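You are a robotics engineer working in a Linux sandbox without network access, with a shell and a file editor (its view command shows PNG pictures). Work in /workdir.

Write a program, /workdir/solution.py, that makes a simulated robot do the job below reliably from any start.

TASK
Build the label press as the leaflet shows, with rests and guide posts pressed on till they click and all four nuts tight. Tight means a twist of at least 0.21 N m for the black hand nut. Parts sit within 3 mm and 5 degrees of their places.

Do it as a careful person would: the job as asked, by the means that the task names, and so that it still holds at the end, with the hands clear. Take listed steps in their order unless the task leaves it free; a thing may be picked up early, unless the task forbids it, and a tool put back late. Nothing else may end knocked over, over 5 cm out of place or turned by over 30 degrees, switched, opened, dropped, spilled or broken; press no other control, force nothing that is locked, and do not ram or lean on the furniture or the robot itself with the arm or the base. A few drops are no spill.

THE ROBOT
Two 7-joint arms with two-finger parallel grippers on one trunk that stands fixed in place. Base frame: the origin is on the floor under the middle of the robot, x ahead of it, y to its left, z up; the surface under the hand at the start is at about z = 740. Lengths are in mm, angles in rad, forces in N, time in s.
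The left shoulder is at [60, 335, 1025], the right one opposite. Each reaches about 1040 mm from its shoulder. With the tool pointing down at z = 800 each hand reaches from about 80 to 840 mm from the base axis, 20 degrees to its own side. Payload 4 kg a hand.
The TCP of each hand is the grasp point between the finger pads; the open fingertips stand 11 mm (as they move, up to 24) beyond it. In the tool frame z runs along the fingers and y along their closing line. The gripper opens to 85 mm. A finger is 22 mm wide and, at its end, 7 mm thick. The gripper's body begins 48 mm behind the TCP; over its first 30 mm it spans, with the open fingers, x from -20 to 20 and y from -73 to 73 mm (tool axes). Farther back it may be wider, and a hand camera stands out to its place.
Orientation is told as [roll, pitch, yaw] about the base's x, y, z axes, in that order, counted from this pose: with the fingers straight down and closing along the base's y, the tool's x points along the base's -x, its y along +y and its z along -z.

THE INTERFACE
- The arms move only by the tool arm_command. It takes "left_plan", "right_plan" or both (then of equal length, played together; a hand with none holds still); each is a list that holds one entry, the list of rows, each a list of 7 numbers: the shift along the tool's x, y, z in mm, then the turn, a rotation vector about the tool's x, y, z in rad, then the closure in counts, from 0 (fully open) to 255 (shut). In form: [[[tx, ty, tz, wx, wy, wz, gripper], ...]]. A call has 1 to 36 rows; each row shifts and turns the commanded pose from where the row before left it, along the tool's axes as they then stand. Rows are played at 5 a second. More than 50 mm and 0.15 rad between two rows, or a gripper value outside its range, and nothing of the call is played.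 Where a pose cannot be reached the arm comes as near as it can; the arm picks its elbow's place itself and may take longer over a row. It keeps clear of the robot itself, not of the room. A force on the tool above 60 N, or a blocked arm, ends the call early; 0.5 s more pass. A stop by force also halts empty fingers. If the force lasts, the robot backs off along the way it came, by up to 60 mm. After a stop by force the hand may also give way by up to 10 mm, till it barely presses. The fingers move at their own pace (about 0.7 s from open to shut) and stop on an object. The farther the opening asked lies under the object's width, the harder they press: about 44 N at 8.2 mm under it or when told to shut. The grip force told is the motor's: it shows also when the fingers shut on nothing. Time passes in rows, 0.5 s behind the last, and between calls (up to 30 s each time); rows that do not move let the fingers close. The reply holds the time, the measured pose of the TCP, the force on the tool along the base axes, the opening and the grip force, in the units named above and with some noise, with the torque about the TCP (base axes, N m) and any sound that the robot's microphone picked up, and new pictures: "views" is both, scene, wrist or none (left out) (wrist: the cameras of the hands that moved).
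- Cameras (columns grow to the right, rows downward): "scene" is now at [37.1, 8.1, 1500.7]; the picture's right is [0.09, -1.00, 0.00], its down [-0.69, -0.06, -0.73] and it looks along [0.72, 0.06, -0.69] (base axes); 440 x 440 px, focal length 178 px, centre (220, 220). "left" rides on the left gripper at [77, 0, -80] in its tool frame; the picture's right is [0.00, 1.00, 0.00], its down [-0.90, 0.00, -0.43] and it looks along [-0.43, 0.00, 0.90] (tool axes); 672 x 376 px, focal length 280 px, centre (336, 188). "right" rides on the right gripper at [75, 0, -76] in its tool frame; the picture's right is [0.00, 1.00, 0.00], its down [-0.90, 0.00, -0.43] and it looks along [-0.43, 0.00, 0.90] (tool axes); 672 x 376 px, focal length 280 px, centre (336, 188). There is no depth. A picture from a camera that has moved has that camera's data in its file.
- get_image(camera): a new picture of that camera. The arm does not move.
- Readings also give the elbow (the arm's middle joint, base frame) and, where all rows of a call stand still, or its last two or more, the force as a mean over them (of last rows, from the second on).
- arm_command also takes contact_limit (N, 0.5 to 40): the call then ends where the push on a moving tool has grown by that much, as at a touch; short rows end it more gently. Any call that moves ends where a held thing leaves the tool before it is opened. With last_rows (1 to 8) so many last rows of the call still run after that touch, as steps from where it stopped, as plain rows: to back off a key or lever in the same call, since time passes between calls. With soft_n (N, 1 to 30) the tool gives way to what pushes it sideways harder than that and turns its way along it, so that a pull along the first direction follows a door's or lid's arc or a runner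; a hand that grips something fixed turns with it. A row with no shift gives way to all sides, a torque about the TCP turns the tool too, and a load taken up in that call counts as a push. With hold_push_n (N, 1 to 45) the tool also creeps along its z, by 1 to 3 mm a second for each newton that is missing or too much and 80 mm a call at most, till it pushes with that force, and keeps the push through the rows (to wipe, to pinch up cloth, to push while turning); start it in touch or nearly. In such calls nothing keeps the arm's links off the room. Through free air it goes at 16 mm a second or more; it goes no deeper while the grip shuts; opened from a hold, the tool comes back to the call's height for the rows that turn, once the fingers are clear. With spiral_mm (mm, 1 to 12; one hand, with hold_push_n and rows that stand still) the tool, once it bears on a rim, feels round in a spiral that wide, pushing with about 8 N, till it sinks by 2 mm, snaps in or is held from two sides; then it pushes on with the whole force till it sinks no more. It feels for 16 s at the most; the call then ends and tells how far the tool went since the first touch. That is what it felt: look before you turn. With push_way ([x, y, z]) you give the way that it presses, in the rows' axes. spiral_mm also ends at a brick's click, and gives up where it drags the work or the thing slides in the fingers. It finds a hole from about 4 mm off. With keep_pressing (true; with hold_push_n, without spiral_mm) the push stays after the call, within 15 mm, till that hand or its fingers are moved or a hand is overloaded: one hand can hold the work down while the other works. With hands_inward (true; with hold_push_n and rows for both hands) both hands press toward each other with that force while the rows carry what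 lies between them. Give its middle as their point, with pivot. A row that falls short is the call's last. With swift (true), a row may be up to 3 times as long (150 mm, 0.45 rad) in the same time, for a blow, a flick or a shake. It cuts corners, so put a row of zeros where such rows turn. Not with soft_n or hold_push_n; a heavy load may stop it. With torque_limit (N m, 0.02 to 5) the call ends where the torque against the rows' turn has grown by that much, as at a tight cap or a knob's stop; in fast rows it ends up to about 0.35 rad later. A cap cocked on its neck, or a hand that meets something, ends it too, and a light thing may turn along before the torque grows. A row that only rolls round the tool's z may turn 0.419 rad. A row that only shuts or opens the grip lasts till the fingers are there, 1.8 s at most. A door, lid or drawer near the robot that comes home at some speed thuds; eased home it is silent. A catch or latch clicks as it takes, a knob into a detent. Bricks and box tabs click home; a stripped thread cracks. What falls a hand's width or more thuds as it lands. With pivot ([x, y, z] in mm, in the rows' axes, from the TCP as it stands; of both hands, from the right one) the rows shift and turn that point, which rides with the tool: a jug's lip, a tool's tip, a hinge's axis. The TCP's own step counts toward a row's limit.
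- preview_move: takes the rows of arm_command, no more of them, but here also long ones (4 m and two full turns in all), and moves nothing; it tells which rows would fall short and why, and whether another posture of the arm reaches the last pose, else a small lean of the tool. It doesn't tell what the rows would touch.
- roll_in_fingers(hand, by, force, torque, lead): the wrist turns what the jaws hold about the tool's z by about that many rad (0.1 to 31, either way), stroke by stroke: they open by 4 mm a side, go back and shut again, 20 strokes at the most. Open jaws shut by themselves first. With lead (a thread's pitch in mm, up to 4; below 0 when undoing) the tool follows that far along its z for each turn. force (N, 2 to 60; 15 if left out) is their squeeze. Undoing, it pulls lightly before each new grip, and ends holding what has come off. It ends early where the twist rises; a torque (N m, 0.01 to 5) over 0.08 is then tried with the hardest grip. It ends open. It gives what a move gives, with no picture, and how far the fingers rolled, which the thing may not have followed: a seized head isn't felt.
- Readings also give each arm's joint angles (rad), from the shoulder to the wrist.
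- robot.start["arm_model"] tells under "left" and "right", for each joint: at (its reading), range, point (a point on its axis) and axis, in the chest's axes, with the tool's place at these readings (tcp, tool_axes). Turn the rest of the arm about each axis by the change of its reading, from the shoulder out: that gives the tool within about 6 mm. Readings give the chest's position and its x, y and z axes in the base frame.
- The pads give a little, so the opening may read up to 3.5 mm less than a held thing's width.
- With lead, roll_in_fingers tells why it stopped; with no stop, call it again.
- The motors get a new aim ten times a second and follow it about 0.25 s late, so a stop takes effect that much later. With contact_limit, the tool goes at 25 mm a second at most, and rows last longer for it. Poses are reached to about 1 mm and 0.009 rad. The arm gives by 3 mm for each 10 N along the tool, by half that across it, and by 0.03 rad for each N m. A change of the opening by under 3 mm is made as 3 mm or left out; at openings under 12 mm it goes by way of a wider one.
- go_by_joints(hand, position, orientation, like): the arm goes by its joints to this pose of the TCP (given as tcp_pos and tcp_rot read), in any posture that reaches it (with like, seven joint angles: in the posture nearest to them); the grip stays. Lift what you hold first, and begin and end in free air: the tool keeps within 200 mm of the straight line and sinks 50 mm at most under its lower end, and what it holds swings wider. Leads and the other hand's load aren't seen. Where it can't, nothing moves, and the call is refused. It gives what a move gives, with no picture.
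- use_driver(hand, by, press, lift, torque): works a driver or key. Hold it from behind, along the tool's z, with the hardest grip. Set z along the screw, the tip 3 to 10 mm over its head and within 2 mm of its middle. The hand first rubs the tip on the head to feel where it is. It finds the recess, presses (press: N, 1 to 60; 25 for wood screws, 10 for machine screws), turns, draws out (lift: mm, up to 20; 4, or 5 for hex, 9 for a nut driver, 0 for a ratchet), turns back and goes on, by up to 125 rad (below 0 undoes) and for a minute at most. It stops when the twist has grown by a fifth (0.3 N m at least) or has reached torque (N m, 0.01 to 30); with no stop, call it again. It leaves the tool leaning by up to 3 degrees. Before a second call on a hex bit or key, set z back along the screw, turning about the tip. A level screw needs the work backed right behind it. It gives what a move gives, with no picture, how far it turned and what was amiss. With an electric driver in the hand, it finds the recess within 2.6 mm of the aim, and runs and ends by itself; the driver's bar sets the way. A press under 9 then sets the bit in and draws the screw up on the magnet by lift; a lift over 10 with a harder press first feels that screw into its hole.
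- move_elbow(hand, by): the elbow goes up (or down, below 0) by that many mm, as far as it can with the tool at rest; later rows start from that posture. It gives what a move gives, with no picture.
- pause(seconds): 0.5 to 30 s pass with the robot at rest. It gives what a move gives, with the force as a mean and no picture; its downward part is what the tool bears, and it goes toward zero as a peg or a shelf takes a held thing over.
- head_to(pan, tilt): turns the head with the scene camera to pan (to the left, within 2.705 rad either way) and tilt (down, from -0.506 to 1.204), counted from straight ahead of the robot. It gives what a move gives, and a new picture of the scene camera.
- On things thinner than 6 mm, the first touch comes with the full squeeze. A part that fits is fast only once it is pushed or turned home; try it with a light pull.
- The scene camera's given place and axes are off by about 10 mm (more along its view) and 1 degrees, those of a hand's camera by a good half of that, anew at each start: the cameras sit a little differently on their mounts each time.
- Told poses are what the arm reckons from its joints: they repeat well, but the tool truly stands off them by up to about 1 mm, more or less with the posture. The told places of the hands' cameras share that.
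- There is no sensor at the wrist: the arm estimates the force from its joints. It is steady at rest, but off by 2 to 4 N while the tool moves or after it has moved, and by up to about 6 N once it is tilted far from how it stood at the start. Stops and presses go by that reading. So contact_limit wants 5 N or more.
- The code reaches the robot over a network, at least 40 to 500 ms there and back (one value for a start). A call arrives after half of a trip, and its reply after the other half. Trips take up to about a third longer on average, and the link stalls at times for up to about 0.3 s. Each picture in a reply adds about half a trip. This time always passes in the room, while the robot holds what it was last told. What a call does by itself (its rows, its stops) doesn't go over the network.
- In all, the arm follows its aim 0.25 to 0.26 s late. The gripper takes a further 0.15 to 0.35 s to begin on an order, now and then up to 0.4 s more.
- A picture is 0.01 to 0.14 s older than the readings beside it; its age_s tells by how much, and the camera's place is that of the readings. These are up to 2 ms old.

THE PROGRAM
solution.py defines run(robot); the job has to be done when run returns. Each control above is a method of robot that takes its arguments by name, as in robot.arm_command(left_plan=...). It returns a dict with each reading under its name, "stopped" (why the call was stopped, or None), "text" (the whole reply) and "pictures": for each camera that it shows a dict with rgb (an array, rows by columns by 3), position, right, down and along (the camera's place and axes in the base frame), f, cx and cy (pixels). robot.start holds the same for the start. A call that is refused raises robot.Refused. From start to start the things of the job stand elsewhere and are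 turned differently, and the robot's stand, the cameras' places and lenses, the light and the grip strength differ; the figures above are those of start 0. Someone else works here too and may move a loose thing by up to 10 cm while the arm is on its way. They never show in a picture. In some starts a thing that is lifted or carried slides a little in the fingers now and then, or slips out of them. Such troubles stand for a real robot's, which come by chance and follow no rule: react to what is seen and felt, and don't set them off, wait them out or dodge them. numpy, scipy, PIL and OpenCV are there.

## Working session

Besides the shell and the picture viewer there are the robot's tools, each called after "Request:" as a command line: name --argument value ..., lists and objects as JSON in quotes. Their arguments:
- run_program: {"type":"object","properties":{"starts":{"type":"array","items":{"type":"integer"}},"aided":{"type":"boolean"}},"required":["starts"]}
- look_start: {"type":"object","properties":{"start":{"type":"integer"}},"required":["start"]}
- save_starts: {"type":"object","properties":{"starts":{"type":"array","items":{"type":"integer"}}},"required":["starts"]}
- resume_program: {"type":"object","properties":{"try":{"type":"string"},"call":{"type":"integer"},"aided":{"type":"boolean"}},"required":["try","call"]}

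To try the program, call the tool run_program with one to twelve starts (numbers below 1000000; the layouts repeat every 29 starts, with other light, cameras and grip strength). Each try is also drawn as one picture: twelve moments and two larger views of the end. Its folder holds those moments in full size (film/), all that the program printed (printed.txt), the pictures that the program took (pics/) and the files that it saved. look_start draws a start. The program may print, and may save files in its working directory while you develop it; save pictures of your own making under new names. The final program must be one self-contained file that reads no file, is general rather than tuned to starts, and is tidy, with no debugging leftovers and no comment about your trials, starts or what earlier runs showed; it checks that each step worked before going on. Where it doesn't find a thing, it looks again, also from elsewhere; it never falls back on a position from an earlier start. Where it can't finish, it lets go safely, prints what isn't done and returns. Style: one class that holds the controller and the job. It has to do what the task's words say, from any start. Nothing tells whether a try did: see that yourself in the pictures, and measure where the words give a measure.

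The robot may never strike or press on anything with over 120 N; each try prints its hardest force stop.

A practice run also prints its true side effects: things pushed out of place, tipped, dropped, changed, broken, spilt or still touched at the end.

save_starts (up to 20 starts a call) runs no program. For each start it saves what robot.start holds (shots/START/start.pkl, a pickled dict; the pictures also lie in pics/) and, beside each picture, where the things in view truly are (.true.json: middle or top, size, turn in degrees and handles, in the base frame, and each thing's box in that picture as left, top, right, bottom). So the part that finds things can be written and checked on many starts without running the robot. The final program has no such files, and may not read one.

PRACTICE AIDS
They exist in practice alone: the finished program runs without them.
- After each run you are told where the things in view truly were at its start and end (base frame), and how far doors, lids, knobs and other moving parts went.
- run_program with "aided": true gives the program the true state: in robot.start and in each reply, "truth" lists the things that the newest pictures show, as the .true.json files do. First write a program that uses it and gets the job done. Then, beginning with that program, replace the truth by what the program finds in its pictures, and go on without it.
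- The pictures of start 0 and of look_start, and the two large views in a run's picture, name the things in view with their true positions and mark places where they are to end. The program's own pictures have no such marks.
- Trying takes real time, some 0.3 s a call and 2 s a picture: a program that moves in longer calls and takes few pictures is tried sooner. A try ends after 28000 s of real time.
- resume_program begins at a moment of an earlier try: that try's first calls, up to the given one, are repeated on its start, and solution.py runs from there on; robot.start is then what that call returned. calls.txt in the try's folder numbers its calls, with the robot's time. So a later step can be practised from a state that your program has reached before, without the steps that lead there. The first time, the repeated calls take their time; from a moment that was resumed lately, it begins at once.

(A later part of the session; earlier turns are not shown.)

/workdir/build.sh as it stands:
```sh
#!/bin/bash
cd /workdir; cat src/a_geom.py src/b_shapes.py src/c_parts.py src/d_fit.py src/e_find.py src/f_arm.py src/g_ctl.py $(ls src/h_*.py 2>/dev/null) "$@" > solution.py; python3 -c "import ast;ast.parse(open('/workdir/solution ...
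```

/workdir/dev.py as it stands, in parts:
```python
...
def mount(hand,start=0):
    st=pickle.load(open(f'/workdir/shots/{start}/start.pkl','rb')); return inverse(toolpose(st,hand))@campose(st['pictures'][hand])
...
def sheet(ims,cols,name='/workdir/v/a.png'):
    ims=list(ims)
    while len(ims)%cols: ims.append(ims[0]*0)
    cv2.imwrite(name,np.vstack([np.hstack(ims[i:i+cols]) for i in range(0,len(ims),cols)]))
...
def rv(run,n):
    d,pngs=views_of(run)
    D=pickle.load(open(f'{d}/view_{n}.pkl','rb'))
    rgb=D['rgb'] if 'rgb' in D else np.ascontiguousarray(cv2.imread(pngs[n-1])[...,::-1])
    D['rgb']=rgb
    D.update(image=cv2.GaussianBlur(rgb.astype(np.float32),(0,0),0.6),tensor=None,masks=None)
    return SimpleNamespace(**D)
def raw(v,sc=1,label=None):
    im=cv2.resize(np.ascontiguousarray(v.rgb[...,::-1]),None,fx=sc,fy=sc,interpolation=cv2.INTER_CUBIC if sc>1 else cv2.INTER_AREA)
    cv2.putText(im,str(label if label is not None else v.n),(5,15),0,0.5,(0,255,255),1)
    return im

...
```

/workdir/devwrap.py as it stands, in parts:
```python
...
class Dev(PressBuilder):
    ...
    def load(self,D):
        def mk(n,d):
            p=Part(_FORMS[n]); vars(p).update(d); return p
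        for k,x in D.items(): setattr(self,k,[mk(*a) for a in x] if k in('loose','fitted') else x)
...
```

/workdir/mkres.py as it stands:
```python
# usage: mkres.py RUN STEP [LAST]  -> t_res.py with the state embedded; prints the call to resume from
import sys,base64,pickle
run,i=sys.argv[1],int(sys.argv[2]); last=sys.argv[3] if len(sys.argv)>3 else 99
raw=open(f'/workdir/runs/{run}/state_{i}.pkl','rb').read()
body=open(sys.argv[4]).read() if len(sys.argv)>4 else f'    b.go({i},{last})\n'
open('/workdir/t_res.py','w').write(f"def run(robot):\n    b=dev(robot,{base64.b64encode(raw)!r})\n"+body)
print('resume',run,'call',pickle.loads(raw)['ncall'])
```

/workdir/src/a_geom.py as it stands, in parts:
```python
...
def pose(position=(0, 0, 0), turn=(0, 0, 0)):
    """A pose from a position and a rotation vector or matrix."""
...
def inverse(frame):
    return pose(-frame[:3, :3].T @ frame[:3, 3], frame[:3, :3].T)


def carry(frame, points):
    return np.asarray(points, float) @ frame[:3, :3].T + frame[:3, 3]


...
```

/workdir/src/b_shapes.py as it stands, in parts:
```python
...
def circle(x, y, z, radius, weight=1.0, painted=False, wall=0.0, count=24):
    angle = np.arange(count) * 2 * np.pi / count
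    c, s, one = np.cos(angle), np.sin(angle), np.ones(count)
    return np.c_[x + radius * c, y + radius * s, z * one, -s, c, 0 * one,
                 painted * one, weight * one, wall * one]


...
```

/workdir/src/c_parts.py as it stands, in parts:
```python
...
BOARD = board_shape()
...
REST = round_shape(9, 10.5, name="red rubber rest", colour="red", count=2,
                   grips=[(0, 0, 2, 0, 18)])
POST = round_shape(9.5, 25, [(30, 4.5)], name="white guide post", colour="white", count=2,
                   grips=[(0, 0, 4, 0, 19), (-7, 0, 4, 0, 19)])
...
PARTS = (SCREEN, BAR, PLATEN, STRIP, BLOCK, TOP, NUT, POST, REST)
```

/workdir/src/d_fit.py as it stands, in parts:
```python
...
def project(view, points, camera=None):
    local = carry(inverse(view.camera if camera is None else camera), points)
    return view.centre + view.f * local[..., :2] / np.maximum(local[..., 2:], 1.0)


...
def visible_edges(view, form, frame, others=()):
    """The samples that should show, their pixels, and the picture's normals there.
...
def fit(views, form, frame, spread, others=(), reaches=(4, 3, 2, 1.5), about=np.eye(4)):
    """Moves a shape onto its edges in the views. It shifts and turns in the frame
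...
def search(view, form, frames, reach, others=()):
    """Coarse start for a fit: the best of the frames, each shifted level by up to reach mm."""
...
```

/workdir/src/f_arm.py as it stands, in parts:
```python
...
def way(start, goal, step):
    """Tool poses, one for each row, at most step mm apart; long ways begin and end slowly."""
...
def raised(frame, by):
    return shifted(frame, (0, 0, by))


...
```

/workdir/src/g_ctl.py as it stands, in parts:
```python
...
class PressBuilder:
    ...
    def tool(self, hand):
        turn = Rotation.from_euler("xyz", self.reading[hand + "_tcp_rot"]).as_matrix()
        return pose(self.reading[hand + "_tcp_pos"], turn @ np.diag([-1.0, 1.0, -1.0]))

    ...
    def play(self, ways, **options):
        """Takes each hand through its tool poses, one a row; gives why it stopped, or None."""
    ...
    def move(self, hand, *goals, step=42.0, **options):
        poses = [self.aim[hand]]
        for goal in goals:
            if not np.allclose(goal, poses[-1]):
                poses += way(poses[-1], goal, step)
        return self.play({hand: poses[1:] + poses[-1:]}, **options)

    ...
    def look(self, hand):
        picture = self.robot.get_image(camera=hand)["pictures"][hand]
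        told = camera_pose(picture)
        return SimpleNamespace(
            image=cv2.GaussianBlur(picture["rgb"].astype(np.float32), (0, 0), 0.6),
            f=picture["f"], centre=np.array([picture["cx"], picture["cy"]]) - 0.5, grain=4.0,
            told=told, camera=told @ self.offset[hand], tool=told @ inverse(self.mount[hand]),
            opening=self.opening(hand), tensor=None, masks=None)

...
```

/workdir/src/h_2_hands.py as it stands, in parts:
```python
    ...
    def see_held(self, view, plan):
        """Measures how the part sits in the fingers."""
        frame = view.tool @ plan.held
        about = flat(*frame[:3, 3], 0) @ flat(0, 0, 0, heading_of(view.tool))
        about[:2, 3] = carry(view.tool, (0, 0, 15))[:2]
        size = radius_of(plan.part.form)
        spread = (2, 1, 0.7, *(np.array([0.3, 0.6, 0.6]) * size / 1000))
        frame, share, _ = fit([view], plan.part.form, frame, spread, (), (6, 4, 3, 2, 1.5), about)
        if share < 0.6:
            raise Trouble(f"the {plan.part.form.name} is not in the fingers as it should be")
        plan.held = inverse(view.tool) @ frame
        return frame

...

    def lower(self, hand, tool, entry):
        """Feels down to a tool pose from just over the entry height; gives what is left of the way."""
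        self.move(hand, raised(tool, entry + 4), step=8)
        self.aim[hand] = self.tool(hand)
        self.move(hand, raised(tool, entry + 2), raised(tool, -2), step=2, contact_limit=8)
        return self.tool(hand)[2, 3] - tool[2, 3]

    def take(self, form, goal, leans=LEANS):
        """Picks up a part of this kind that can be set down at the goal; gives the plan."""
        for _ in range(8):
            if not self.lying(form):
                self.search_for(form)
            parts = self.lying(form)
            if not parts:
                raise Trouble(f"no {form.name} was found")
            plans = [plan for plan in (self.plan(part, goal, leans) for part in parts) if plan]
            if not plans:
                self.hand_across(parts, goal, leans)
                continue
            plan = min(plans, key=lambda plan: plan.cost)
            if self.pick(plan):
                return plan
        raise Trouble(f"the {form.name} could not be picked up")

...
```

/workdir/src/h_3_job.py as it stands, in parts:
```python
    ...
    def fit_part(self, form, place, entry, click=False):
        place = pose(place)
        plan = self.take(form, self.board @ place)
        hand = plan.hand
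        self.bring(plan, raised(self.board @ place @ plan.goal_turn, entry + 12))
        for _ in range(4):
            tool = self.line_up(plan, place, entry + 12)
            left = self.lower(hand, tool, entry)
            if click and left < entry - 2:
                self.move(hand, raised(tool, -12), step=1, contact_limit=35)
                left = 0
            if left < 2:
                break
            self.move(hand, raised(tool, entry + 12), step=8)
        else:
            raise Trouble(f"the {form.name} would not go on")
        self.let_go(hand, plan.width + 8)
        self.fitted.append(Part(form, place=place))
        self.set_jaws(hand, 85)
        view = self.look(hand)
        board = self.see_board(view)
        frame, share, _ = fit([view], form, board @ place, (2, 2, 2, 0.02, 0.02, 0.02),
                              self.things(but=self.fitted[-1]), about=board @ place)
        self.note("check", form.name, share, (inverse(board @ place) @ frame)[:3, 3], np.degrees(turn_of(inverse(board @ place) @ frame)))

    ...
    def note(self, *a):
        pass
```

```bash
cd /workdir && cut -c1-260 runs/009_start0/log.txt | grep -v Traceback | head -150
```

```text
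=== step 2 draw after call 35 t 83.40
pick brass strip <593.9 -2.5 739.9 | 0.0 0.0 23.5> left cost 3.93 w 19 35 hd -66 lean 25
  #36 87.2 r 9 [ 559.7 -399.7  949.7] hd -0 err [-0.3  0.3 -0.3] [-0.3 -0.3 -0. ] F [2.3, 0.6, -1.2] T [-0.08, 0.32, 0.01] op 85.1/0.1 
  #37 91.2 l 16 [592.3   1.2 844.7] hd -66 err [ 0.2 -0.5  0.8] [-0.  -0.1  0.2] F [0.5, -0.3, -1.8] T [-0.14, 0.13, 0.1] op 85.1/0.0 
  #38 view 17 left
  #39 93.8 l 4 [592.9   0.3 814.1] hd -66 err [-0.9 -0.8  0.3] [-0.1  0.5  0.1] F [1.6, 0.2, -2.4] T [-0.17, 0.25, 0.06] op 35.2/0.1 
  #40 97.1 l 13 [593.8   1.  768.7] hd -67 err [ 0.  -0.1 -0.1] [ 0.1 -0.4 -0.3] F [0.9, -0.6, -2.5] T [-0.08, -0.02, 0.06] op 35.2/0.0 
  #41 98.8 l 1 [593.8   1.1 768.9] hd -67 err [ 0.  -0.   0.1] [ 0.  -0.3 -0.3] F [1.0, -1.0, -2.3] T [-0.22, -0.04, -0.02] op 18.9/35.6 
picked True
  #42 103.5 l 19 [716.3 174.1 784.1] hd -1 err [ 0.8 -0.9 -0.1] [-0.  -0.3 -0.3] F [1.1, -1.3, -3.3] T [0.1, 0.14, 0.29] op 18.9/36.5 
  #43 view 18 left
  held <722.5 175.0 754.9 | -1.4 0.1 -90.6> moved [ 0.66 -0.27 -0.39] [ 0.05  1.77 -0.31]
  #44 105.0 l 2 [714.9 174.7 776.5] hd -0 err [ 1.  -0.6  0.1] [-0.  -0.1 -0.3] F [1.8, -1.2, -2.6] T [0.17, 0.13, 0.37] op 18.9/34.8 
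  #45 107.1 l 7 [714.7 174.9 768.6] hd -0 err [ 0.8 -0.4  1.2] [-0.1 -0.  -0.3] F [2.6, -2.3, 1.1] T [0.33, 0.49, 0.25] op 18.9/35.7 
  lowered: left -0.78 off [ 0.8  -0.39]
  #46 108.5 l 1 [713.9 175.2 767.5] hd -0 err [ 0.  -0.1  0.1] [-0.1 -0.  -0.3] F [2.2, -2.2, -0.8] T [0.38, 0.28, 0.28] op 34.5/0.1 
  #47 110.2 l 5 [714.1 174.9 842.6] hd -0 err [ 0.2 -0.4  0.2] [-0.1 -0.  -0.3] F [0.3, -1.0, -0.7] T [0.04, -0.01, 0.15] op 34.5/0.1 
pick white guide post <552.6 -129.2 740.0 | 0.0 0.0 0.0> left cost 0.89 w 19 35 hd -45 lean 25
  #48 116.3 l 18 [ 548.6 -125.7  845.6] hd -45 err [-0.8  0.3 -0.6] [ 0.  -0.3  0.1] F [1.9, -2.1, -1.7] T [0.04, 0.18, 0.07] op 85.1/0.0 
  #49 view 19 left
  #50 118.7 l 4 [ 549.1 -128.2  815.9] hd -45 err [-0.7 -1.3 -0.3] [-0.1  0.2 -0.4] F [2.0, -1.3, -1.3] T [0.01, 0.27, 0.1] op 35.6/0.0 
  #51 122.0 l 13 [ 549.9 -127.2  771. ] hd -45 err [ 0.1 -0.3 -0.2] [-0.1  0.2  0.1] F [1.7, -0.2, -1.6] T [-0.02, 0.24, 0.05] op 35.6/0.1 
  #52 123.6 l 1 [ 549.9 -127.3  771.3] hd -45 err [ 0.1 -0.4  0.1] [-0.1  0.2  0.1] F [1.8, -0.3, -1.3] T [-0.02, 0.24, 0.05] op 18.9/38.5 
picked True
  #53 126.6 l 11 [ 541.6 -197.1  786. ] hd -45 err [-0.3  0.1 -0.3] [ 0. -0. -0.] F [1.9, -0.7, -1.5] T [-0.04, 0.29, 0.08] op 18.9/38.7 
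  #54 view 20 left
  held <545.1 -198.9 754.8 | 0.1 -0.0 -45.0> moved [-0.27 -0.51 -0.24] [-0.   -0.01  0.  ]
  #55 128.1 l 2 [ 541.7 -197.1  778.3] hd -45 err [-0.8 -0.1 -0.2] [-0. -0.  0.] F [2.5, -0.8, -1.1] T [0.12, 0.36, 0.06] op 18.9/38.6 
  #56 130.1 l 6 [ 543.6 -197.7  771.2] hd -45 err [ 1.1 -0.7  1.7] [-0.1 -0.  -0. ] F [1.5, -0.3, 1.8] T [-0.03, 0.22, 0.13] op 18.9/38.7 
  lowered: left -0.35 off [ 1.13 -0.66]
  #57 131.4 l 1 [ 543.  -197.5  769.6] hd -45 err [ 0.5 -0.5  0.1] [-0.   0.1 -0. ] F [2.5, -1.1, -0.8] T [-0.01, 0.18, 0.04] op 34.7/0.0 
  #58 133.1 l 5 [ 543.1 -197.   844.8] hd -45 err [0.6 0.  0.3] [-0.1 -0.  -0.1] F [1.8, 0.1, -2.0] T [-0.21, 0.14, -0.1] op 34.7/0.1 
  #59 138.4 l 18 [717.   96.3 869.5] hd -27 err [ 0.6  0.1 -0.9] [-0.3  0.  -0.2] F [0.6, -1.3, -1.3] T [-0.07, 0.23, 0.12] op 85.1/0.0 
  #60 view 21 left
  board <798.4 -8.0 765.0 | 0.0 0.1 3.3>
  #61 140.4 l 4 [716.9  94.6 834.3] hd -27 err [-1.5 -0.8 -0.8] [0.1 0.2 0.2] F [0.9, -0.2, -0.6] T [-0.11, 0.13, 0.1] op 23.7/0.0 
  #62 143.3 l 11 [717.4  95.1 795.3] hd -27 err [-1.  -0.3  0.2] [0.1 0.2 0.2] F [1.5, -1.4, -1.6] T [-0.03, 0.11, 0.1] op 23.7/0.0 
  #63 147.1 r 15 [ 730.7 -118.6  870.4] hd 18 err [0.5 0.2 0. ] [-0.2 -0.1 -0.2] F [-1.0, 0.0, 0.2] T [0.01, -0.12, -0.02] op 85.1/0.1 
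  #64 view 22 right
  board <797.0 -7.4 765.0 | -0.1 0.0 3.2>
  #65 149.6 r 4 [ 729.9 -118.3  835.4] hd 18 err [ 1.2 -0.2  0.4] [ 0.1 -0.   0.2] F [-1.2, -0.2, -0.4] T [-0.03, -0.29, 0.02] op 23.9/0.0 
  #66 152.7 r 12 [ 729.3 -117.9  794.5] hd 18 err [ 0.6  0.2 -0.5] [ 0.1 -0.   0.2] F [0.0, -0.3, -0.4] T [0.15, -0.1, 0.17] op 23.9/0.1 
  #67 154.2 l 1 [717.3  94.8 795.5] hd -27 err [-1.1 -0.6  0.4] [ 0.1  0.2 -0.4] F [1.5, -1.9, -1.7] T [-0.08, 0.18, 0.04] op 9.9/44.1 
  #67 154.2 r 1 [ 729.4 -118.4  794.7] hd 18 err [ 0.7 -0.3 -0.3] [ 0.1 -0.   0.2] F [0.6, -1.5, -0.5] T [0.1, -0.11, 0.11] op 9.9/43.8 
  #68 160.4 l 27 [532.4  88.6 796. ] hd -30 err [0.  1.6 0.9] [ 0.1 -0.4  0.1] F [3.2, 2.4, -2.0] T [-0.05, -0.04, -0.06] op 9.9/44.0 
  #68 160.4 r 27 [ 533.1 -126.4  794.4] hd 15 err [ 2.6  0.3 -0.6] [ 0.3 -0.7  0. ] F [4.7, -1.3, -0.3] T [0.1, -0.08, -0.11] op 9.9/43.3 
  #69 162.3 l 1 [531.6  87.2 795.8] hd -30 err [-0.8  0.2  0.7] [0.1 0.1 0.1] F [0.8, -0.4, -2.0] T [-0.01, -0.09, -0.01] op 23.7/0.0 
  #69 162.3 r 1 [ 533.  -126.3  794.4] hd 15 err [ 2.5  0.4 -0.6] [ 0.2 -0.7 -0. ] F [0.0, 0.1, -0.7] T [0.1, -0.1, -0.01] op 23.7/0.1 
  #70 164.1 l 4 [531.8  86.8 870.3] hd -30 err [-0.6 -0.2  0.2] [0.1 0.1 0.1] F [1.3, -0.2, -1.1] T [0.08, 0.11, 0.06] op 23.7/0.0 
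  #70 164.1 r 4 [ 531.4 -126.1  869.3] hd 15 err [ 0.9  0.6 -0.7] [ 0.3 -0.2  0. ] F [0.4, 1.0, -2.3] T [-0.11, -0.11, 0.04] op 23.7/0.1 
=== step 3 platen after call 70 t 164.10
pick white platen <570.9 261.0 740.0 | 0.0 0.0 9.8> left cost 10.60 w 56 72 hd -80 lean 25
  #71 167.5 r 13 [ 560.6 -400.4  948.3] hd 0 err [ 0.6 -0.4 -1.7] [ 0.2 -0.1  0.2] F [1.0, 0.0, 0.2] T [0.09, 0.16, 0.08] op 23.7/0.1 
  #72 171.5 l 16 [569.6 263.3 840.2] hd -80 err [-0.8 -0.2  0.4] [ 0.2 -0.1  0.1] F [1.8, -0.5, -1.4] T [-0.16, 0.33, 0.04] op 85.1/0.1 
  #73 view 23 left
  #74 173.6 l 4 [569.6 263.1 809.3] hd -80 err [-1.1  0.1 -0.4] [ 0.   0.4 -0.1] F [1.5, -0.9, -1.5] T [-0.12, 0.23, -0.01] op 72.5/0.1 
  #75 177.0 l 13 [570.9 262.4 764.7] hd -80 err [ 0.2 -0.6 -0. ] [ 0.1 -0.1 -0. ] F [1.5, -0.6, -2.2] T [-0.06, 0.35, -0.16] op 72.5/0.1 
  #76 178.5 l 1 [570.8 262.5 764.8] hd -80 err [ 0.1 -0.5  0.1] [ 0.1 -0.1 -0. ] F [1.6, -0.1, -1.7] T [-0.18, 0.38, -0.18] op 55.9/38.0 
picked True
  #77 182.8 l 17 [574.6 -18.9 809.1] hd -90 err [-0.4 -1.   0.2] [-0.1 -0.5 -0.1] F [1.4, 0.3, -3.2] T [-0.21, 0.2, -0.1] op 55.9/37.7 
  #78 view 24 left
  held <575.7 -20.9 784.2 | 1.5 0.8 -179.8> moved [ 0.31 -0.08 -0.27] [ 0.25 -1.35  0.16]
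  board <609.4 -18.7 764.7 | 0.1 0.1 0.5>
  #79 184.7 l 4 [578.8 -17.5 807.7] hd -90 err [-0.8 -0.3 -0.7] [-0.   0.4  0.1] F [0.5, -0.3, -2.6] T [-0.34, -0.06, 0.11] op 55.9/37.7 
  #80 view 25 left
  held <579.4 -19.8 783.5 | -2.7 -0.4 -179.7> moved [ 0.73 -0.2   0.33] [ 0.01  2.73 -0.3 ]
  board <609.5 -18.5 764.8 | 0.0 0.1 0.5>
  #81 186.7 l 4 [578.4 -15.5 808.1] hd -90 err [-1.5 -0.4  0.1] [ 0.2  0.1 -0.2] F [1.2, -0.7, -2.3] T [-0.02, 0.13, -0.21] op 55.9/37.4 
  #82 view 26 left
  held <579.3 -18.5 783.7 | -0.5 -0.1 -179.7> moved [ 0.03 -0.03  0.09] [-0.01  0.32  0.05]
  board <609.5 -18.4 764.5 | 0.1 0.1 0.5>
  #83 188.6 l 3 [578.4 -15.8 799.4] hd -90 err [-1.5 -1.  -0.2] [ 0.   0.  -0.2] F [1.2, 0.0, -1.7] T [-0.13, 0.1, -0.06] op 55.9/38.0 
  #84 190.6 l 9 [580.5 -14.2 799.1] hd -89 err [ 0.6  0.6 12. ] [ 0.  -0.1  0.3] F [0.2, -1.0, -0.5] T [-0.03, -0.04, -0.09] op 55.9/37.3 stopped in row 6 (left hand): the force on the tool changed by as much as was asked; the commanded pose now lies on the ro
  lowered: left 9.96 off [0.6  0.58]
  #85 191.9 l 3 [579.7 -15.  806.7] hd -90 err [-0.2 -0.2 -0.9] [ 0.   0.1 -0.2] F [1.1, -0.1, -1.4] T [-0.12, 0.21, -0.17] op 55.9/37.8 
  #86 view 27 left
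  held <580.3 -18.7 782.5 | -0.2 -0.1 -179.6> moved [ 0.11 -0.02  0.14] [-0.03  0.25  0.03]
  board <609.5 -18.6 764.7 | 0.1 0.1 0.5>
  #87 193.5 l 2 [578.8 -15.1 799.3] hd -90 err [-1.1 -0.3 -0.4] [-0.2 -0.4 -0.2] F [1.6, -0.1, -2.0] T [-0.1, 0.2, -0.05] op 55.9/37.9 
  #88 196.1 l 8 [579.6 -15.9 790.8] hd -90 err [-0.3 -1.1  3.6] [ 0.6 -0.  -0.1] F [1.5, -2.0, -0.7] T [0.04, 0.31, -0.02] op 55.9/37.3 stopped in row 8 (left hand): the force on the tool changed by as much as was asked; the commanded pose now lies on the row'
  lowered: left 1.62 off [-0.25 -1.12]
  #89 197.4 l 1 [579.6 -15.9 790.8] hd -90 err [0. 0. 0.] [0. 0. 0.] F [2.1, -0.8, -1.3] T [0.04, 0.33, 0.0] op 63.9/0.1 
  #90 199.2 l 5 [580.1 -15.2 866.2] hd -90 err [0.5 0.7 0.4] [-0. -0. -0.] F [0.7, -1.2, -2.6] T [-0.07, 0.07, -0.14] op 63.9/0.1 
  #91 200.8 l 1 [580.  -15.2 866. ] hd -90 err [0.4 0.7 0.2] [-0. -0. -0.] F [0.6, -1.0, -2.6] T [-0.1, 0.07, -0.12] op 84.9/0.0 
  #92 view 28 left
  board <609.4 -18.6 764.7 | 0.1 0.1 0.6>
check white platen 0.91 [0.91 0.67 0.59] [ 0.51 -0.15 -0.07]
=== step 4 rest after call 92 t 200.80
pick red rubber rest <569.9 344.9 740.0 | 0.0 0.0 0.0> left cost 0.87 w 18 34 hd -0 lean 25
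  #93 207.2 l 22 [564.7 345.  843.3] hd 0 err [-0.6  0.1 -1. ] [-0.2  0.   0.1] F [0.9, -1.1, -0.6] T [0.07, 0.13, 0.09] op 84.9/0.0 
  #94 view 29 left
  #95 209.8 l 4 [564.7 343.6 814.4] hd 0 err [-0.6 -1.1  0.1] [-0.1  0.2  0. ] F [1.3, -0.2, -0.9] T [0.01, 0.27, 0.18] op 33.6/0.0 
  #96 213.1 l 13 [566.2 344.3 770. ] hd 0 err [ 0.9 -0.4  0.7] [-0.1 -0.2  0. ] F [1.5, -1.1, -0.9] T [0.07, 0.21, 0.36] op 33.6/0.1 
  #97 215.2 l 1 [566.1 344.3 770. ] hd 0 err [ 0.8 -0.4  0.7] [-0.1 -0.2  0. ] F [1.6, -1.2, -1.0] T [0.09, 0.2, 0.37] op 15.6/26.3 
picked True
  #98 219.7 l 18 [509.6  42.1 812.9] hd -29 err [-0.7  0.1 -1.1] [-0.1 -0.1 -0.1] F [1.7, -0.5, -1.8] T [-0.08, 0.14, 0.18] op 17.2/32.8 
  #99 view 30 left
  held <513.2 41.5 783.3 | 0.1 -0.2 -29.5> moved [-1.   -0.53  0.03] [0.   0.02 0.  ]
  board <609.4 -18.9 764.8 | -0.1 0.1 0.4>
  #100 221.4 l 3 [510.5  41.3 804.8] hd -29 err [-1.1 -0.6 -0.5] [-0.1 -0.1 -0. ] F [1.9, -0.6, -2.4] T [0.05, 0.29, 0.11] op 17.2/44.1 
  #101 223.4 l 8 [511.9  40.9 801.6] hd -30 err [ 0.3 -1.   8.8] [ 0.2 -0.2 -0.1] F [2.5, -0.7, -0.8] T [0.23, 0.32, -0.05] op 17.2/43.8 stopped in row 6 (left hand): the force on the tool changed by as much as was asked; the commanded pose now lies on the row
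  lowered: left 6.78 off [ 0.28 -1.  ]
  #102 224.7 l 3 [511.9  42.6 813.5] hd -29 err [0.3 0.7 0.2] [0.2 0.3 0. ] F [2.1, -1.5, -1.7] T [0.13, 0.19, -0.09] op 17.2/43.8 
  #103 view 31 left
  held <515.3 42.1 783.8 | 0.1 0.4 -29.5> moved [-0.03 -0.09  0.14] [0.   0.02 0.  ]
  board <609.5 -18.8 764.6 | -0.0 0.1 0.5>
  #104 226.5 l 3 [510.3  41.6 804.7] hd -30 err [-1.4 -0.5 -0.4] [-0.3  0.3 -0.1] F [3.3, -1.3, -1.6] T [0.03, 0.37, 0.06] op 17.2/44.0 
  #105 228.7 l 9 [511.7  41.2 801.7] hd -29 err [-0.  -0.9  9.1] [ 0.2 -0.2  0.3] F [1.7, -0.9, -0.5] T [0.06, 0.21, 0.01] op 17.2/43.4 stopped in row 7 (left hand): the force on the tool changed by as much as was asked; the commanded pose now lies on the row'
  lowered: left 7.15 off [-0.03 -0.85]
  #106 230.0 l 3 [511.8  41.8 812.5] hd -30 err [ 0.1 -0.3 -0.6] [ 0.2 -0.1 -0.2] F [2.9, -1.4, -1.9] T [0.06, 0.52, -0.01] op 17.2/43.1 
  #107 view 32 left
  held <515.2 41.6 783.3 | 0.3 0.0 -29.6> moved [0.04 0.05 0.12] [-0.    0.02 -0.  ]
  board <609.2 -18.9 764.6 | -0.1 0.1 0.5>
  #108 231.8 l 3 [510.4  41.6 805.3] hd -30 err [-1.  -0.3  0.3] [-0.2 -0.1 -0. ] F [2.6, -1.3, -1.7] T [0.1, 0.39, 0.08] op 17.2/44.3 
  #109 233.8 l 9 [511.4  41.5 800.7] hd -30 err [ 0.  -0.4  8.2] [-0.3  0.4 -0. ] F [0.9, -0.6, -0.8] T [0.03, 0.09, 0.06] op 17.2/44.0 stopped in row 6 (left hand): the force on the tool changed by as much as was asked; the commanded pose now lies on the row'
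  lowered: left 6.23 off [ 0.03 -0.42]
  #110 235.2 l 3 [511.8  41.4 813.4] hd -30 err [ 0.4 -0.5  0.4] [ 0.3 -0.1  0. ] F [0.7, -0.6, -1.3] T [-0.05, 0.01, 0.15] op 17.2/43.8 
  #111 view 33 left
  held <515.1 40.9 784.1 | 0.3 0.1 -29.6> moved [-0.   -0.07  0.1 ] [-0.    0.01  0.  ]
  board <609.2 -18.9 764.7 | -0.1 0.1 0.5>
  #112 237.1 l 3 [510.9  41.  804.6] hd -30 err [-0.5 -1.  -0.3] [-0.2 -0.  -0.1] F [0.7, -1.3, -1.4] T [0.11, -0.01, 0.14] op 17.2/44.1 
  #113 239.2 l 9 [510.6  41.4 799.7] hd -30 err [-0.8 -0.6  7.3] [-0.2 -0.  -0. ] F [1.2, -1.9, -1.0] T [0.18, 0.08, 0.14] op 17.2/44.0 stopped in row 7 (left hand): the force on the tool changed by as much as was asked; the commanded pose now lies on the row'
  lowered: left 5.28 off [-0.77 -0.64]
  #114 240.6 l 3 [511.4  42.4 814.4] hd -30 err [0.  0.4 1.5] [0.4 0.  0. ] F [0.9, -2.1, -1.3] T [0.17, 0.15, 0.02] op 17.2/43.5 
FAILED step 4 rest Trouble('the red rubber rest would not go on')
  File "solution.py", line 1210, in go
    try: step()
         ~~~~^^
  File "solution.py", line 1135, in <lambda>
    steps.append(("rest", lambda s=s: self.fit_part(REST, (-95, 60 * s, 0), 6.5, True)))
                                      ~~~~~~~~~~~~~^^^^^^^^^^^^^^^^^^^^^^^^^^^^^^^^^^^
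  File "solution.py", line 1054, in fit_part
    raise Trouble(f"the {form.name} would not go on")
<run_path>.Trouble: the red rubber rest would not go on
```

```bash
cd /workdir && python3 -c "
from dev import *
import re
L=open('runs/009_start0/log.txt').read().split('\n')
for i,l in enumerate(L):
    m=re.match(r'  #\d+ view (\d+)',l)
    if m:
        v=rv('009_start0',int(m[1])); p=np.array(re.search(r'\[(.*?)\]',L[i-1])[1].split(),float); print(m[1],v.tool[:3,3]-p,end=' | ')
print([l for l in L if 'stopped' in l][0][130:])
sheet([raw(rv('009_start0',n),1) for n in (18,25,30,28)],2)
"
```

```text
17 [1.2  0.67 0.47] | 18 [0.85 1.18 0.29] | 19 [1.18 0.55 0.54] | 20 [0.9  1.1  0.31] | 21 [1.35 1.04 0.69] | 22 [-1.08  0.5  -0.12] | 23 [1.4  0.35 0.78] | 24 [0.9  0.45 0.23] | 25 [1.07 0.21 0.63] | 26 [1.3  0.65 0.25] | 27 [1.03 0.29 0.28] | 28 [1.24 0.38 0.13] | 29 [0.76 1.19 0.55] | 30 [1.09 0.95 0.37] | 31 [1.2  0.99 0.13] | 32 [0.96 1.28 0.52] | 33 [0.94 1.01 0.33] | .9/37.3 stopped in row 6 (left hand): the force on the tool changed by as much as was asked; the commanded pose now lies on the row's line, as far along as the tool got
```

View /workdir/v/a.png

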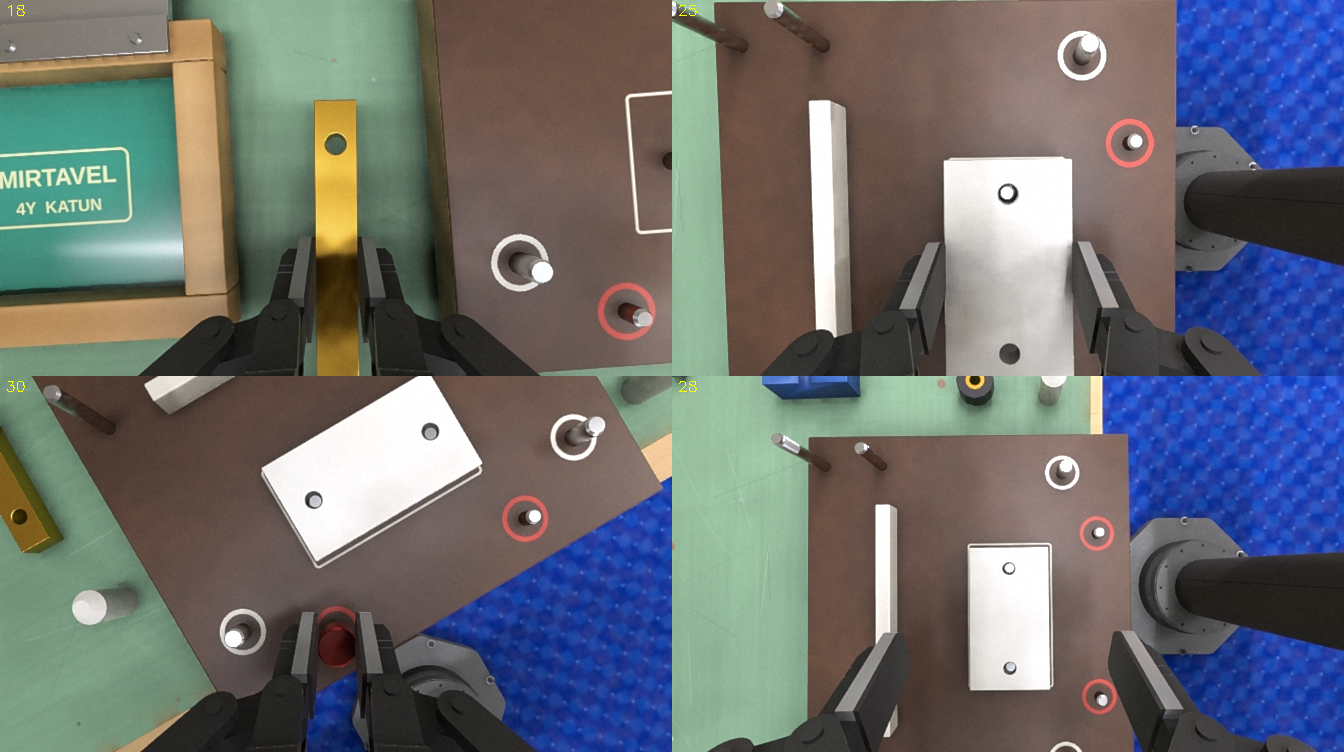

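```bash
cd /workdir && python3 - <<'EOF'
p='src/g_ctl.py'; s=open(p).read()
s=s.replace("tool=told @ inverse(self.mount[hand]),","tool=self.tool(hand),")
open(p,'w').write(s)
p='src/h_2_hands.py'; s=open(p).read()
s=s.replace('''        spread = (2, 1, 0.7, *(np.array([0.3, 0.6, 0.6]) * size / 1000))
''','''        spread = (2, 2, 0.7, 0.002, 0.002, 0.0006 * size)
''')
a=s.index('    def lower('); b=s.index('    def take(')
s=s[:a]+'''    def lower(self, hand, tool, entry, limit=15):
        """Feels down to a tool pose from just over the entry height; gives what is left of the way."""
        self.move(hand, raised(tool, entry + 3), step=8)
        self.aim[hand] = self.tool(hand)
        self.move(hand, raised(tool, entry + 2), raised(tool, -1.5), step=1.5, contact_limit=limit)
        return self.tool(hand)[2, 3] - tool[2, 3]

    def feel(self, hand, force, width):
        """Presses straight down, feeling round for the hole."""
        down = -self.tool(hand)[2, :3]
        self.play({hand: [self.aim[hand]] * 5}, hold_push_n=force, spiral_mm=width, push_way=down.tolist())
        self.aim[hand] = self.tool(hand)

'''+s[b:]
open(p,'w').write(s)
p='src/h_3_job.py'; s=open(p).read()
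s=s.replace('''            if click and left < entry - 2:
                self.move(hand, raised(tool, -12), step=1, contact_limit=35)
                left = 0
''','''            if click or left > 2:
                self.feel(hand, 35 if click else 12, 3)
                left = self.tool(hand)[2, 3] - tool[2, 3]
                self.note("felt", left)
''')
open(p,'w').write(s)
EOF
python3 mkres.py 009_start0 4 12 && ./build.sh devwrap.py t_res.py; head -2 runs/009_start0/calls.txt; tail -1 runs/009_start0/calls.txt
```

```text
resume 009_start0 call 92
1 7.8 s go_by_joints
2 14.9 s go_by_joints
114 240.6 s arm_command
```

Request:
resume_program --try "009_start0" --call 92

```text
start 0: the program ran to its end; ended at 467 s after 111 calls; force stops 0; side effects: sp cover0 is still touched; picture: runs/010_start0/film.png
truly, at the start (base frame, mm): press board middle [798.0, -9.0, 776.0], turned -87.0 degrees; white platen middle [570.0, 260.0, 745.0], turned -80.0 degrees; hinge bar middle [847.0, -337.0, 759.0], turned -88.0 degrees; printing screen middle [776.0, 325.0, 750.0], turned -88.0 degrees; brass strip middle [595.0, -4.0, 745.0], turned -66.0 degrees; blue bearing block middle [738.0, -208.0, 750.0], turned -88.0 degrees; yellow bearing top middle [764.0, -330.0, 747.0], turned -100.0 degrees; blue bearing block middle [751.0, -278.0, 750.0], turned -84.0 degrees; yellow bearing top middle [715.0, -399.0, 747.0], turned -83.0 degrees; red rubber rest middle [568.0, 344.0, 746.0], turned -73.0 degrees; red rubber rest middle [618.0, 365.0, 746.0], turned -102.0 degrees; white guide post middle [591.0, 153.0, 755.0], turned -108.0 degrees; white guide post middle [552.0, -130.0, 755.0], turned -68.0 degrees; black hand nut middle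 [606.0, -203.0, 748.0], turned -77.0 degrees; black hand nut middle [677.0, -271.0, 748.0], turned -92.0 degrees; black hand nut middle [685.0, -327.0, 748.0], turned -108.0 degrees
truly, at the end (base frame, mm): press board middle [607.0, -18.0, 776.0], turned -90.0 degrees; white platen middle [578.0, -18.0, 771.0], turned -90.0 degrees; hinge bar middle [680.0, -19.0, 799.0], turned -89.0 degrees; printing screen middle [776.0, 325.0, 750.0], turned -88.0 degrees; brass strip middle [720.0, 175.0, 745.0], turned 0.0 degrees; blue bearing block middle [692.0, 95.0, 776.0], turned -89.0 degrees; yellow bearing top middle [698.0, 87.0, 831.0], turned -90.0 degrees; blue bearing block middle [694.0, -130.0, 776.0], turned -89.0 degrees; yellow bearing top middle [715.0, -399.0, 747.0], turned -83.0 degrees; red rubber rest middle [513.0, -79.0, 772.0], turned -148.0 degrees; white guide post middle [538.0, -125.0, 781.0], turned -121.0 degrees; black hand nut middle [606.0, -203.0, 748.0], turned -77.0 degrees; black hand nut middle [677.0, -271.0, 748.0], turned -92.0 degrees; black hand nut middle [631.0, -387.0, 748.0], turned -63.0 degrees; leaflet middle [1066.0, 89.0, 873.0], turned -86.0 degrees
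FAILED step 11 top Trouble('the board is not where it was')
```

```bash
cd /workdir && cat > lg.sh <<'EOF'
#!/bin/bash
# compact log: lg.sh RUN  (drops plain moves)
sed -e "s/the force on the tool changed by as much as was asked; the commanded pose now lies on the row's line, as far along as the tool got/CONTACT/" -e 's/ T \[[^]]*\]//' /workdir/runs/$1/log.txt | grep -v '^    \|^  File\|^Traceback'
EOF
chmod +x lg.sh; ./lg.sh 010_start0 | awk '/===|pick |held|board|lower|felt|check|FAIL|stopped|[a-z][a-z][a-z][a-z][a-z][a-z] [a-z][a-z]/' | cut -c1-420 | head -120
```

```text
=== step 4 rest after call 92 t 201.10
pick red rubber rest <569.9 344.9 740.0 | 0.0 0.0 0.0> left cost 0.87 w 18 34 hd -0 lean 25
  held <514.8 41.7 784.0 | -0.1 -0.4 -29.3> moved [-0.45  1.32 -0.19] [ 0.  0. -0.]
  board <609.4 -18.7 764.6 | -0.1 0.1 0.5>
  lowered: left 1.39 off [ 0.63 -0.02]
  #102 233.4 l 5 [509.2  41.9 793.5] hd -29 err [-0.2  0.9  1.5] [-1.5 -2.1 -0.2] F [3.0, -0.6, -1.9] op 17.2/44.0 the left tool went since the first touch: [-0.9, 1.0, -1.5] heard: snap stopped in row 5 (left hand): it sank and bears again, or is held from two sides; the commanded pose is now the measured one
felt -0.01
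  board <609.0 -18.7 764.8 | -0.0 0.2 0.5>
check red rubber rest 0.65 [-1.42  0.01  0.72] [ 0.07 -0.04 -0.  ]
=== step 5 rest after call 106 t 238.00
pick red rubber rest <619.3 365.6 740.0 | 0.0 0.0 0.0> left cost 0.91 w 18 34 hd -0 lean 25
  held <514.8 -77.4 782.8 | -0.0 0.4 -44.3> moved [-1.6   0.86  0.01] [-0. -0. -0.]
  board <608.7 -18.7 764.3 | 0.0 0.1 0.5>
  lowered: left 6.34 off [ 0.46 -0.93]
  #116 262.8 l 5 [510.9 -77.1 793.7] hd -44 err [-0.8  0.8  1.4] [-1.9 -2.3 -0.2] F [1.8, -1.1, -0.4] op 17.7/43.8 the left tool went since the first touch: [-1.3, 1.4, -6.1] heard: snap stopped in row 5 (left hand): it sank and bears again, or is held from two sides; the commanded pose is now the measured one
felt -0.06
  board <609.6 -18.8 764.6 | -0.0 0.1 0.4>
check red rubber rest 0.65 [-1.4   1.19  0.04] [-0.   -0.03 -0.  ]
=== step 6 post after call 120 t 267.60
pick white guide post <545.0 -200.0 740.0 | 0.0 0.0 -45.0> right cost 0.90 w 19 35 hd 15 lean 25
  held <538.9 88.0 791.6 | -0.2 -0.5 45.2> moved [ 0.32  1.21 -0.14] [-0.01  0.   -0.  ]
  board <606.1 -17.5 765.8 | -0.0 0.1 0.4>
  held <535.5 87.7 791.4 | 0.1 -0.1 45.2> moved [ 0.04  0.24 -0.12] [ 0. -0. -0.]
  board <606.2 -17.6 765.6 | 0.0 0.1 0.4>
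  lowered: left 1.20 off [0.21 0.14]
  #133 310.3 r 5 [533.2  83.  796.7] hd 46 err [ 0.3 -0.5  1.2] [0.2 0.3 0.3] F [1.0, 2.1, -0.8] op 18.9/33.8 the right tool went since the first touch: [0.0, -0.3, -1.5] heard: snap stopped in row 5 (right hand): it sank and bears again, or is held from two sides; the commanded pose is now the measured one
felt -0.30
  board <606.5 -17.8 765.1 | 0.1 0.1 0.6>
check white guide post 0.94 [-0.26  0.23  0.3 ] [ 0.7   0.88 -0.  ]
=== step 7 post after call 137 t 315.40
pick white guide post <591.5 154.2 740.0 | 0.0 0.0 0.0> left cost 1.41 w 19 35 hd -30 lean 25
  held <539.3 -124.0 791.7 | 0.2 -0.1 -44.0> moved [-0.42  0.73  0.12] [-0.01 -0.02  0.  ]
  board <609.3 -18.8 764.6 | -0.0 0.2 0.5>
  lowered: left 2.14 off [ 0.02 -0.24]
  #148 349.6 l 5 [ 529.9 -116.3  796.5] hd -44 err [-1.8  1.8  1.7] [-2.7 -2.4 -0.5] F [1.2, -1.1, -1.6] op 18.4/37.0 the left tool went since the first touch: [-1.8, 1.8, -2.0] heard: snap stopped in row 5 (left hand): it sank and bears again, or is held from two sides; the commanded pose is now the measured one
felt 0.24
  board <608.8 -18.4 764.7 | 0.1 0.1 0.3>
check white guide post 0.91 [-0.34  0.53  0.3 ] [0.46 0.62 0.  ]
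=== step 8 block after call 152 t 354.40
pick blue bearing block <737.6 -207.4 739.9 | 0.0 0.0 1.9> right cost 3.66 w 22 38 hd 2 lean 25
  held <693.0 94.5 823.5 | -0.3 -0.1 0.2> moved [ 0.13  0.61 -0.81] [-0.    0.01  0.01]
  board <605.7 -17.9 764.1 | -0.1 0.0 0.4>
  held <689.9 95.0 821.3 | 0.3 0.5 0.3> moved [-0.38 -0.16 -0.35] [-0.   -0.    0.04]
  board <605.3 -17.0 764.9 | -0.0 0.1 0.6>
  lowered: left 0.22 off [1.63 0.17]
  board <605.8 -16.6 764.8 | -0.2 0.0 0.5>
check blue bearing block 1.00 [1.25 0.22 0.01] [ 0.01  0.09 -0.01]
=== step 9 block after call 168 t 391.70
pick blue bearing block <750.2 -276.2 739.8 | 0.0 0.0 6.3> right cost 11.56 w 22 38 hd 6 lean 25
  held <691.5 -128.0 822.9 | -0.3 -0.1 1.0> moved [-0.54 -0.06 -0.29] [-0.   -0.01  0.49]
  board <606.4 -16.5 764.6 | 0.0 0.1 -0.0>
  lowered: left 1.29 off [ 1.14 -0.07]
  board <606.7 -16.8 764.3 | 0.1 0.1 0.1>
check blue bearing block 0.99 [1.09 0.06 0.38] [-0.06 -0.09 -0.81]
=== step 10 bar after call 181 t 422.40
pick hinge bar <846.8 -336.4 739.5 | 0.0 0.0 2.2> right cost 2.31 w 8 24 hd 2 lean 25
  held <678.9 -16.4 798.8 | 0.2 -0.1 -0.2> moved [ 0.03  0.7  -0.69] [-0.   -0.05 -0.42]
  board <606.1 -17.2 764.7 | -0.0 0.0 0.3>
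  lowered: left 0.06 off [-0.14 -0.3 ]
  board <606.2 -17.3 764.9 | 0.1 -0.0 0.4>
check hinge bar 0.94 [ 0.17 -0.15 -0.32] [ 0.33 -1.01  0.  ]
=== step 11 top after call 194 t 448.10
pick yellow bearing top <763.0 -328.1 739.8 | 0.0 0.0 169.5> right cost 13.96 w 22 38 hd -11 lean 25
  held <690.6 96.1 821.1 | -0.3 0.1 0.3> moved [ 0.02  0.04 -0.01] [ 0.   -0.    0.11]
  board <612.6 -23.7 765.5 | 0.0 0.0 0.4>
  held <696.8 88.8 824.2 | 0.2 -0.4 0.6> moved [ 0.26 -0.06  0.03] [0.   0.   0.24]
FAILED step 11 top Trouble('the board is not where it was')
<run_path>.Trouble: the board is not where it was
```

```bash
cd /workdir && grep -n "view\|===" runs/010_start0/log.txt | awk '{print $3,$4,$5}' | tr '\n' ';' ; python3 -c "
from dev import *
import glob
ns=sorted(int(f.split('_')[-1][:-4]) for f in glob.glob('runs/010_start0/held_*.pkl')); print(ns)
sheet([raw(rv('010_start0',n),1) for n in (ns[-2],ns[-3],ns[-3]+1,ns[-4])],2)
"
```

```text
4 rest after;view 29 left;view 30 left;view 31 left;5 rest after;view 32 left;view 33 left;view 34 left;6 post after;view 35 right;view 36 right;view 37 right;view 38 right;7 post after;view 39 left;view 40 left;view 41 left;8 block after;view 42 right;view 43 right;view 44 right;view 45 right;9 block after;view 46 right;view 47 right;view 48 right;10 bar after;view 49 right;view 50 right;view 51 right;11 top after;view 52 right;view 53 right;view 54 right;= self.see_board(view, [(plan.part.form,;self.note(' board',f); return;[30, 33, 36, 37, 40, 43, 44, 47, 50, 53, 54]
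```

View /workdir/v/a.png

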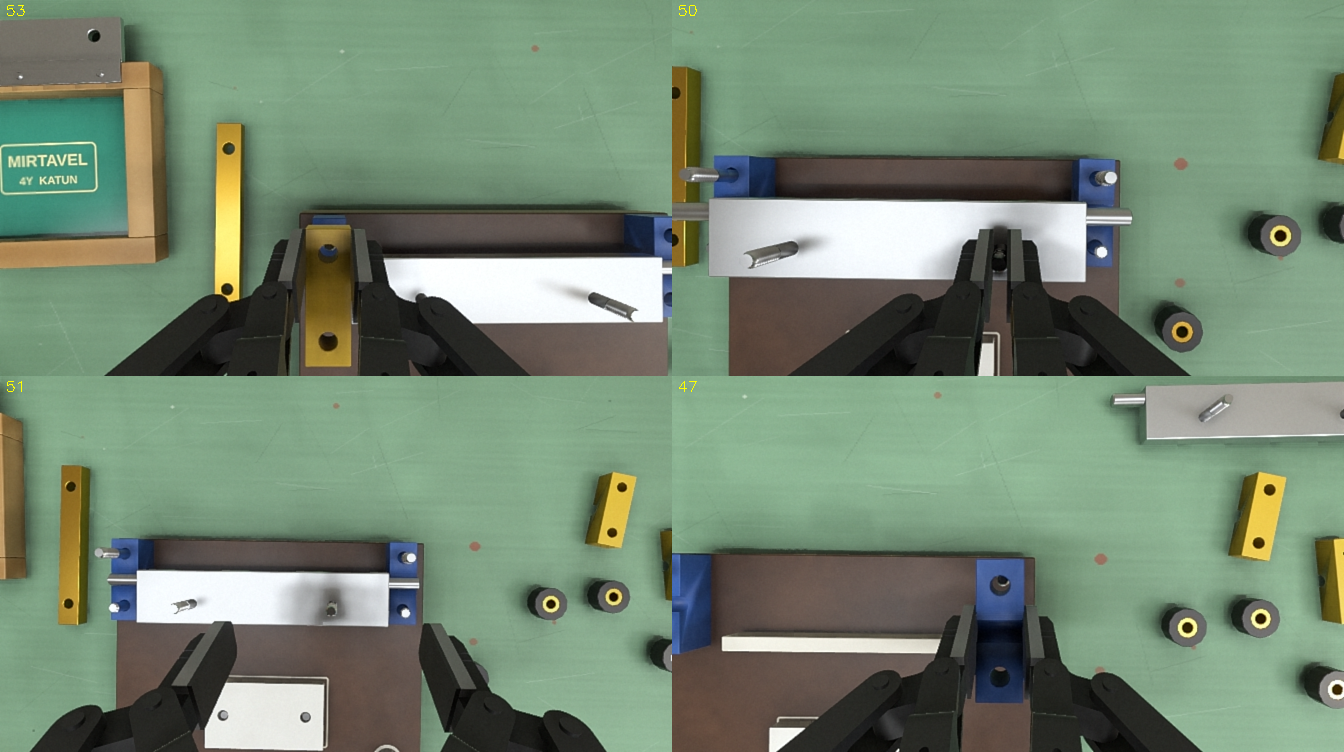

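```bash
cd /workdir && cat >> dev.py <<'EOF'
FORMS={f.name:f for f in PARTS}
def zoom(v,point,r,size=400,items=()):
    c=project(v,np.array(point,float)); k=size/2/r
    M=np.array([[k,0,size/2-k*c[0]],[0,k,size/2-k*c[1]]])
    im=cv2.warpAffine(np.ascontiguousarray(v.rgb[...,::-1]),M,(size,size),flags=cv2.INTER_CUBIC)
    for form,F in items:
        e,px,n=visible_edges(v,form,F)
        for p in px: cv2.circle(im,tuple(((p*k+M[:,2])*16).astype(int)),14,(255,255,0),-1,cv2.LINE_AA,4)
    cv2.putText(im,str(v.n),(5,15),0,0.5,(0,255,255),1)
    return im
def held_of(run,n):
    name,F=pickle.load(open(f'/workdir/runs/{run}/held_{n}.pkl','rb')); return FORMS[name],F
EOF
python3 -c "
from dev import *
ims=[]
for n,form,place in ((31,REST,(-95,60,0)),(34,REST,(-95,-60,0)),(41,REST,(-95,60,0)),(40,REST,(-95,-60,0)),(38,POST,(-70,105.5,0)),(40,POST,(-70,105.5,0))):
    v=rv('010_start0',n); B,q,c=fit([v],BOARD,v.board,(3,3,1,.004,.004,.02),about=v.board); F=B@pose(place)
    ims.append(zoom(v,carry(F,(0,0,8)),36,items=[(form,F),(BOARD,B)]))
for n in (33,40):
    v=rv('010_start0',n); form,F=held_of('010_start0',n); ims.append(zoom(v,carry(F,(0,0,8)),45,items=[(form,F)]))
sheet(ims,4)
"
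```

```text
(no output)
```

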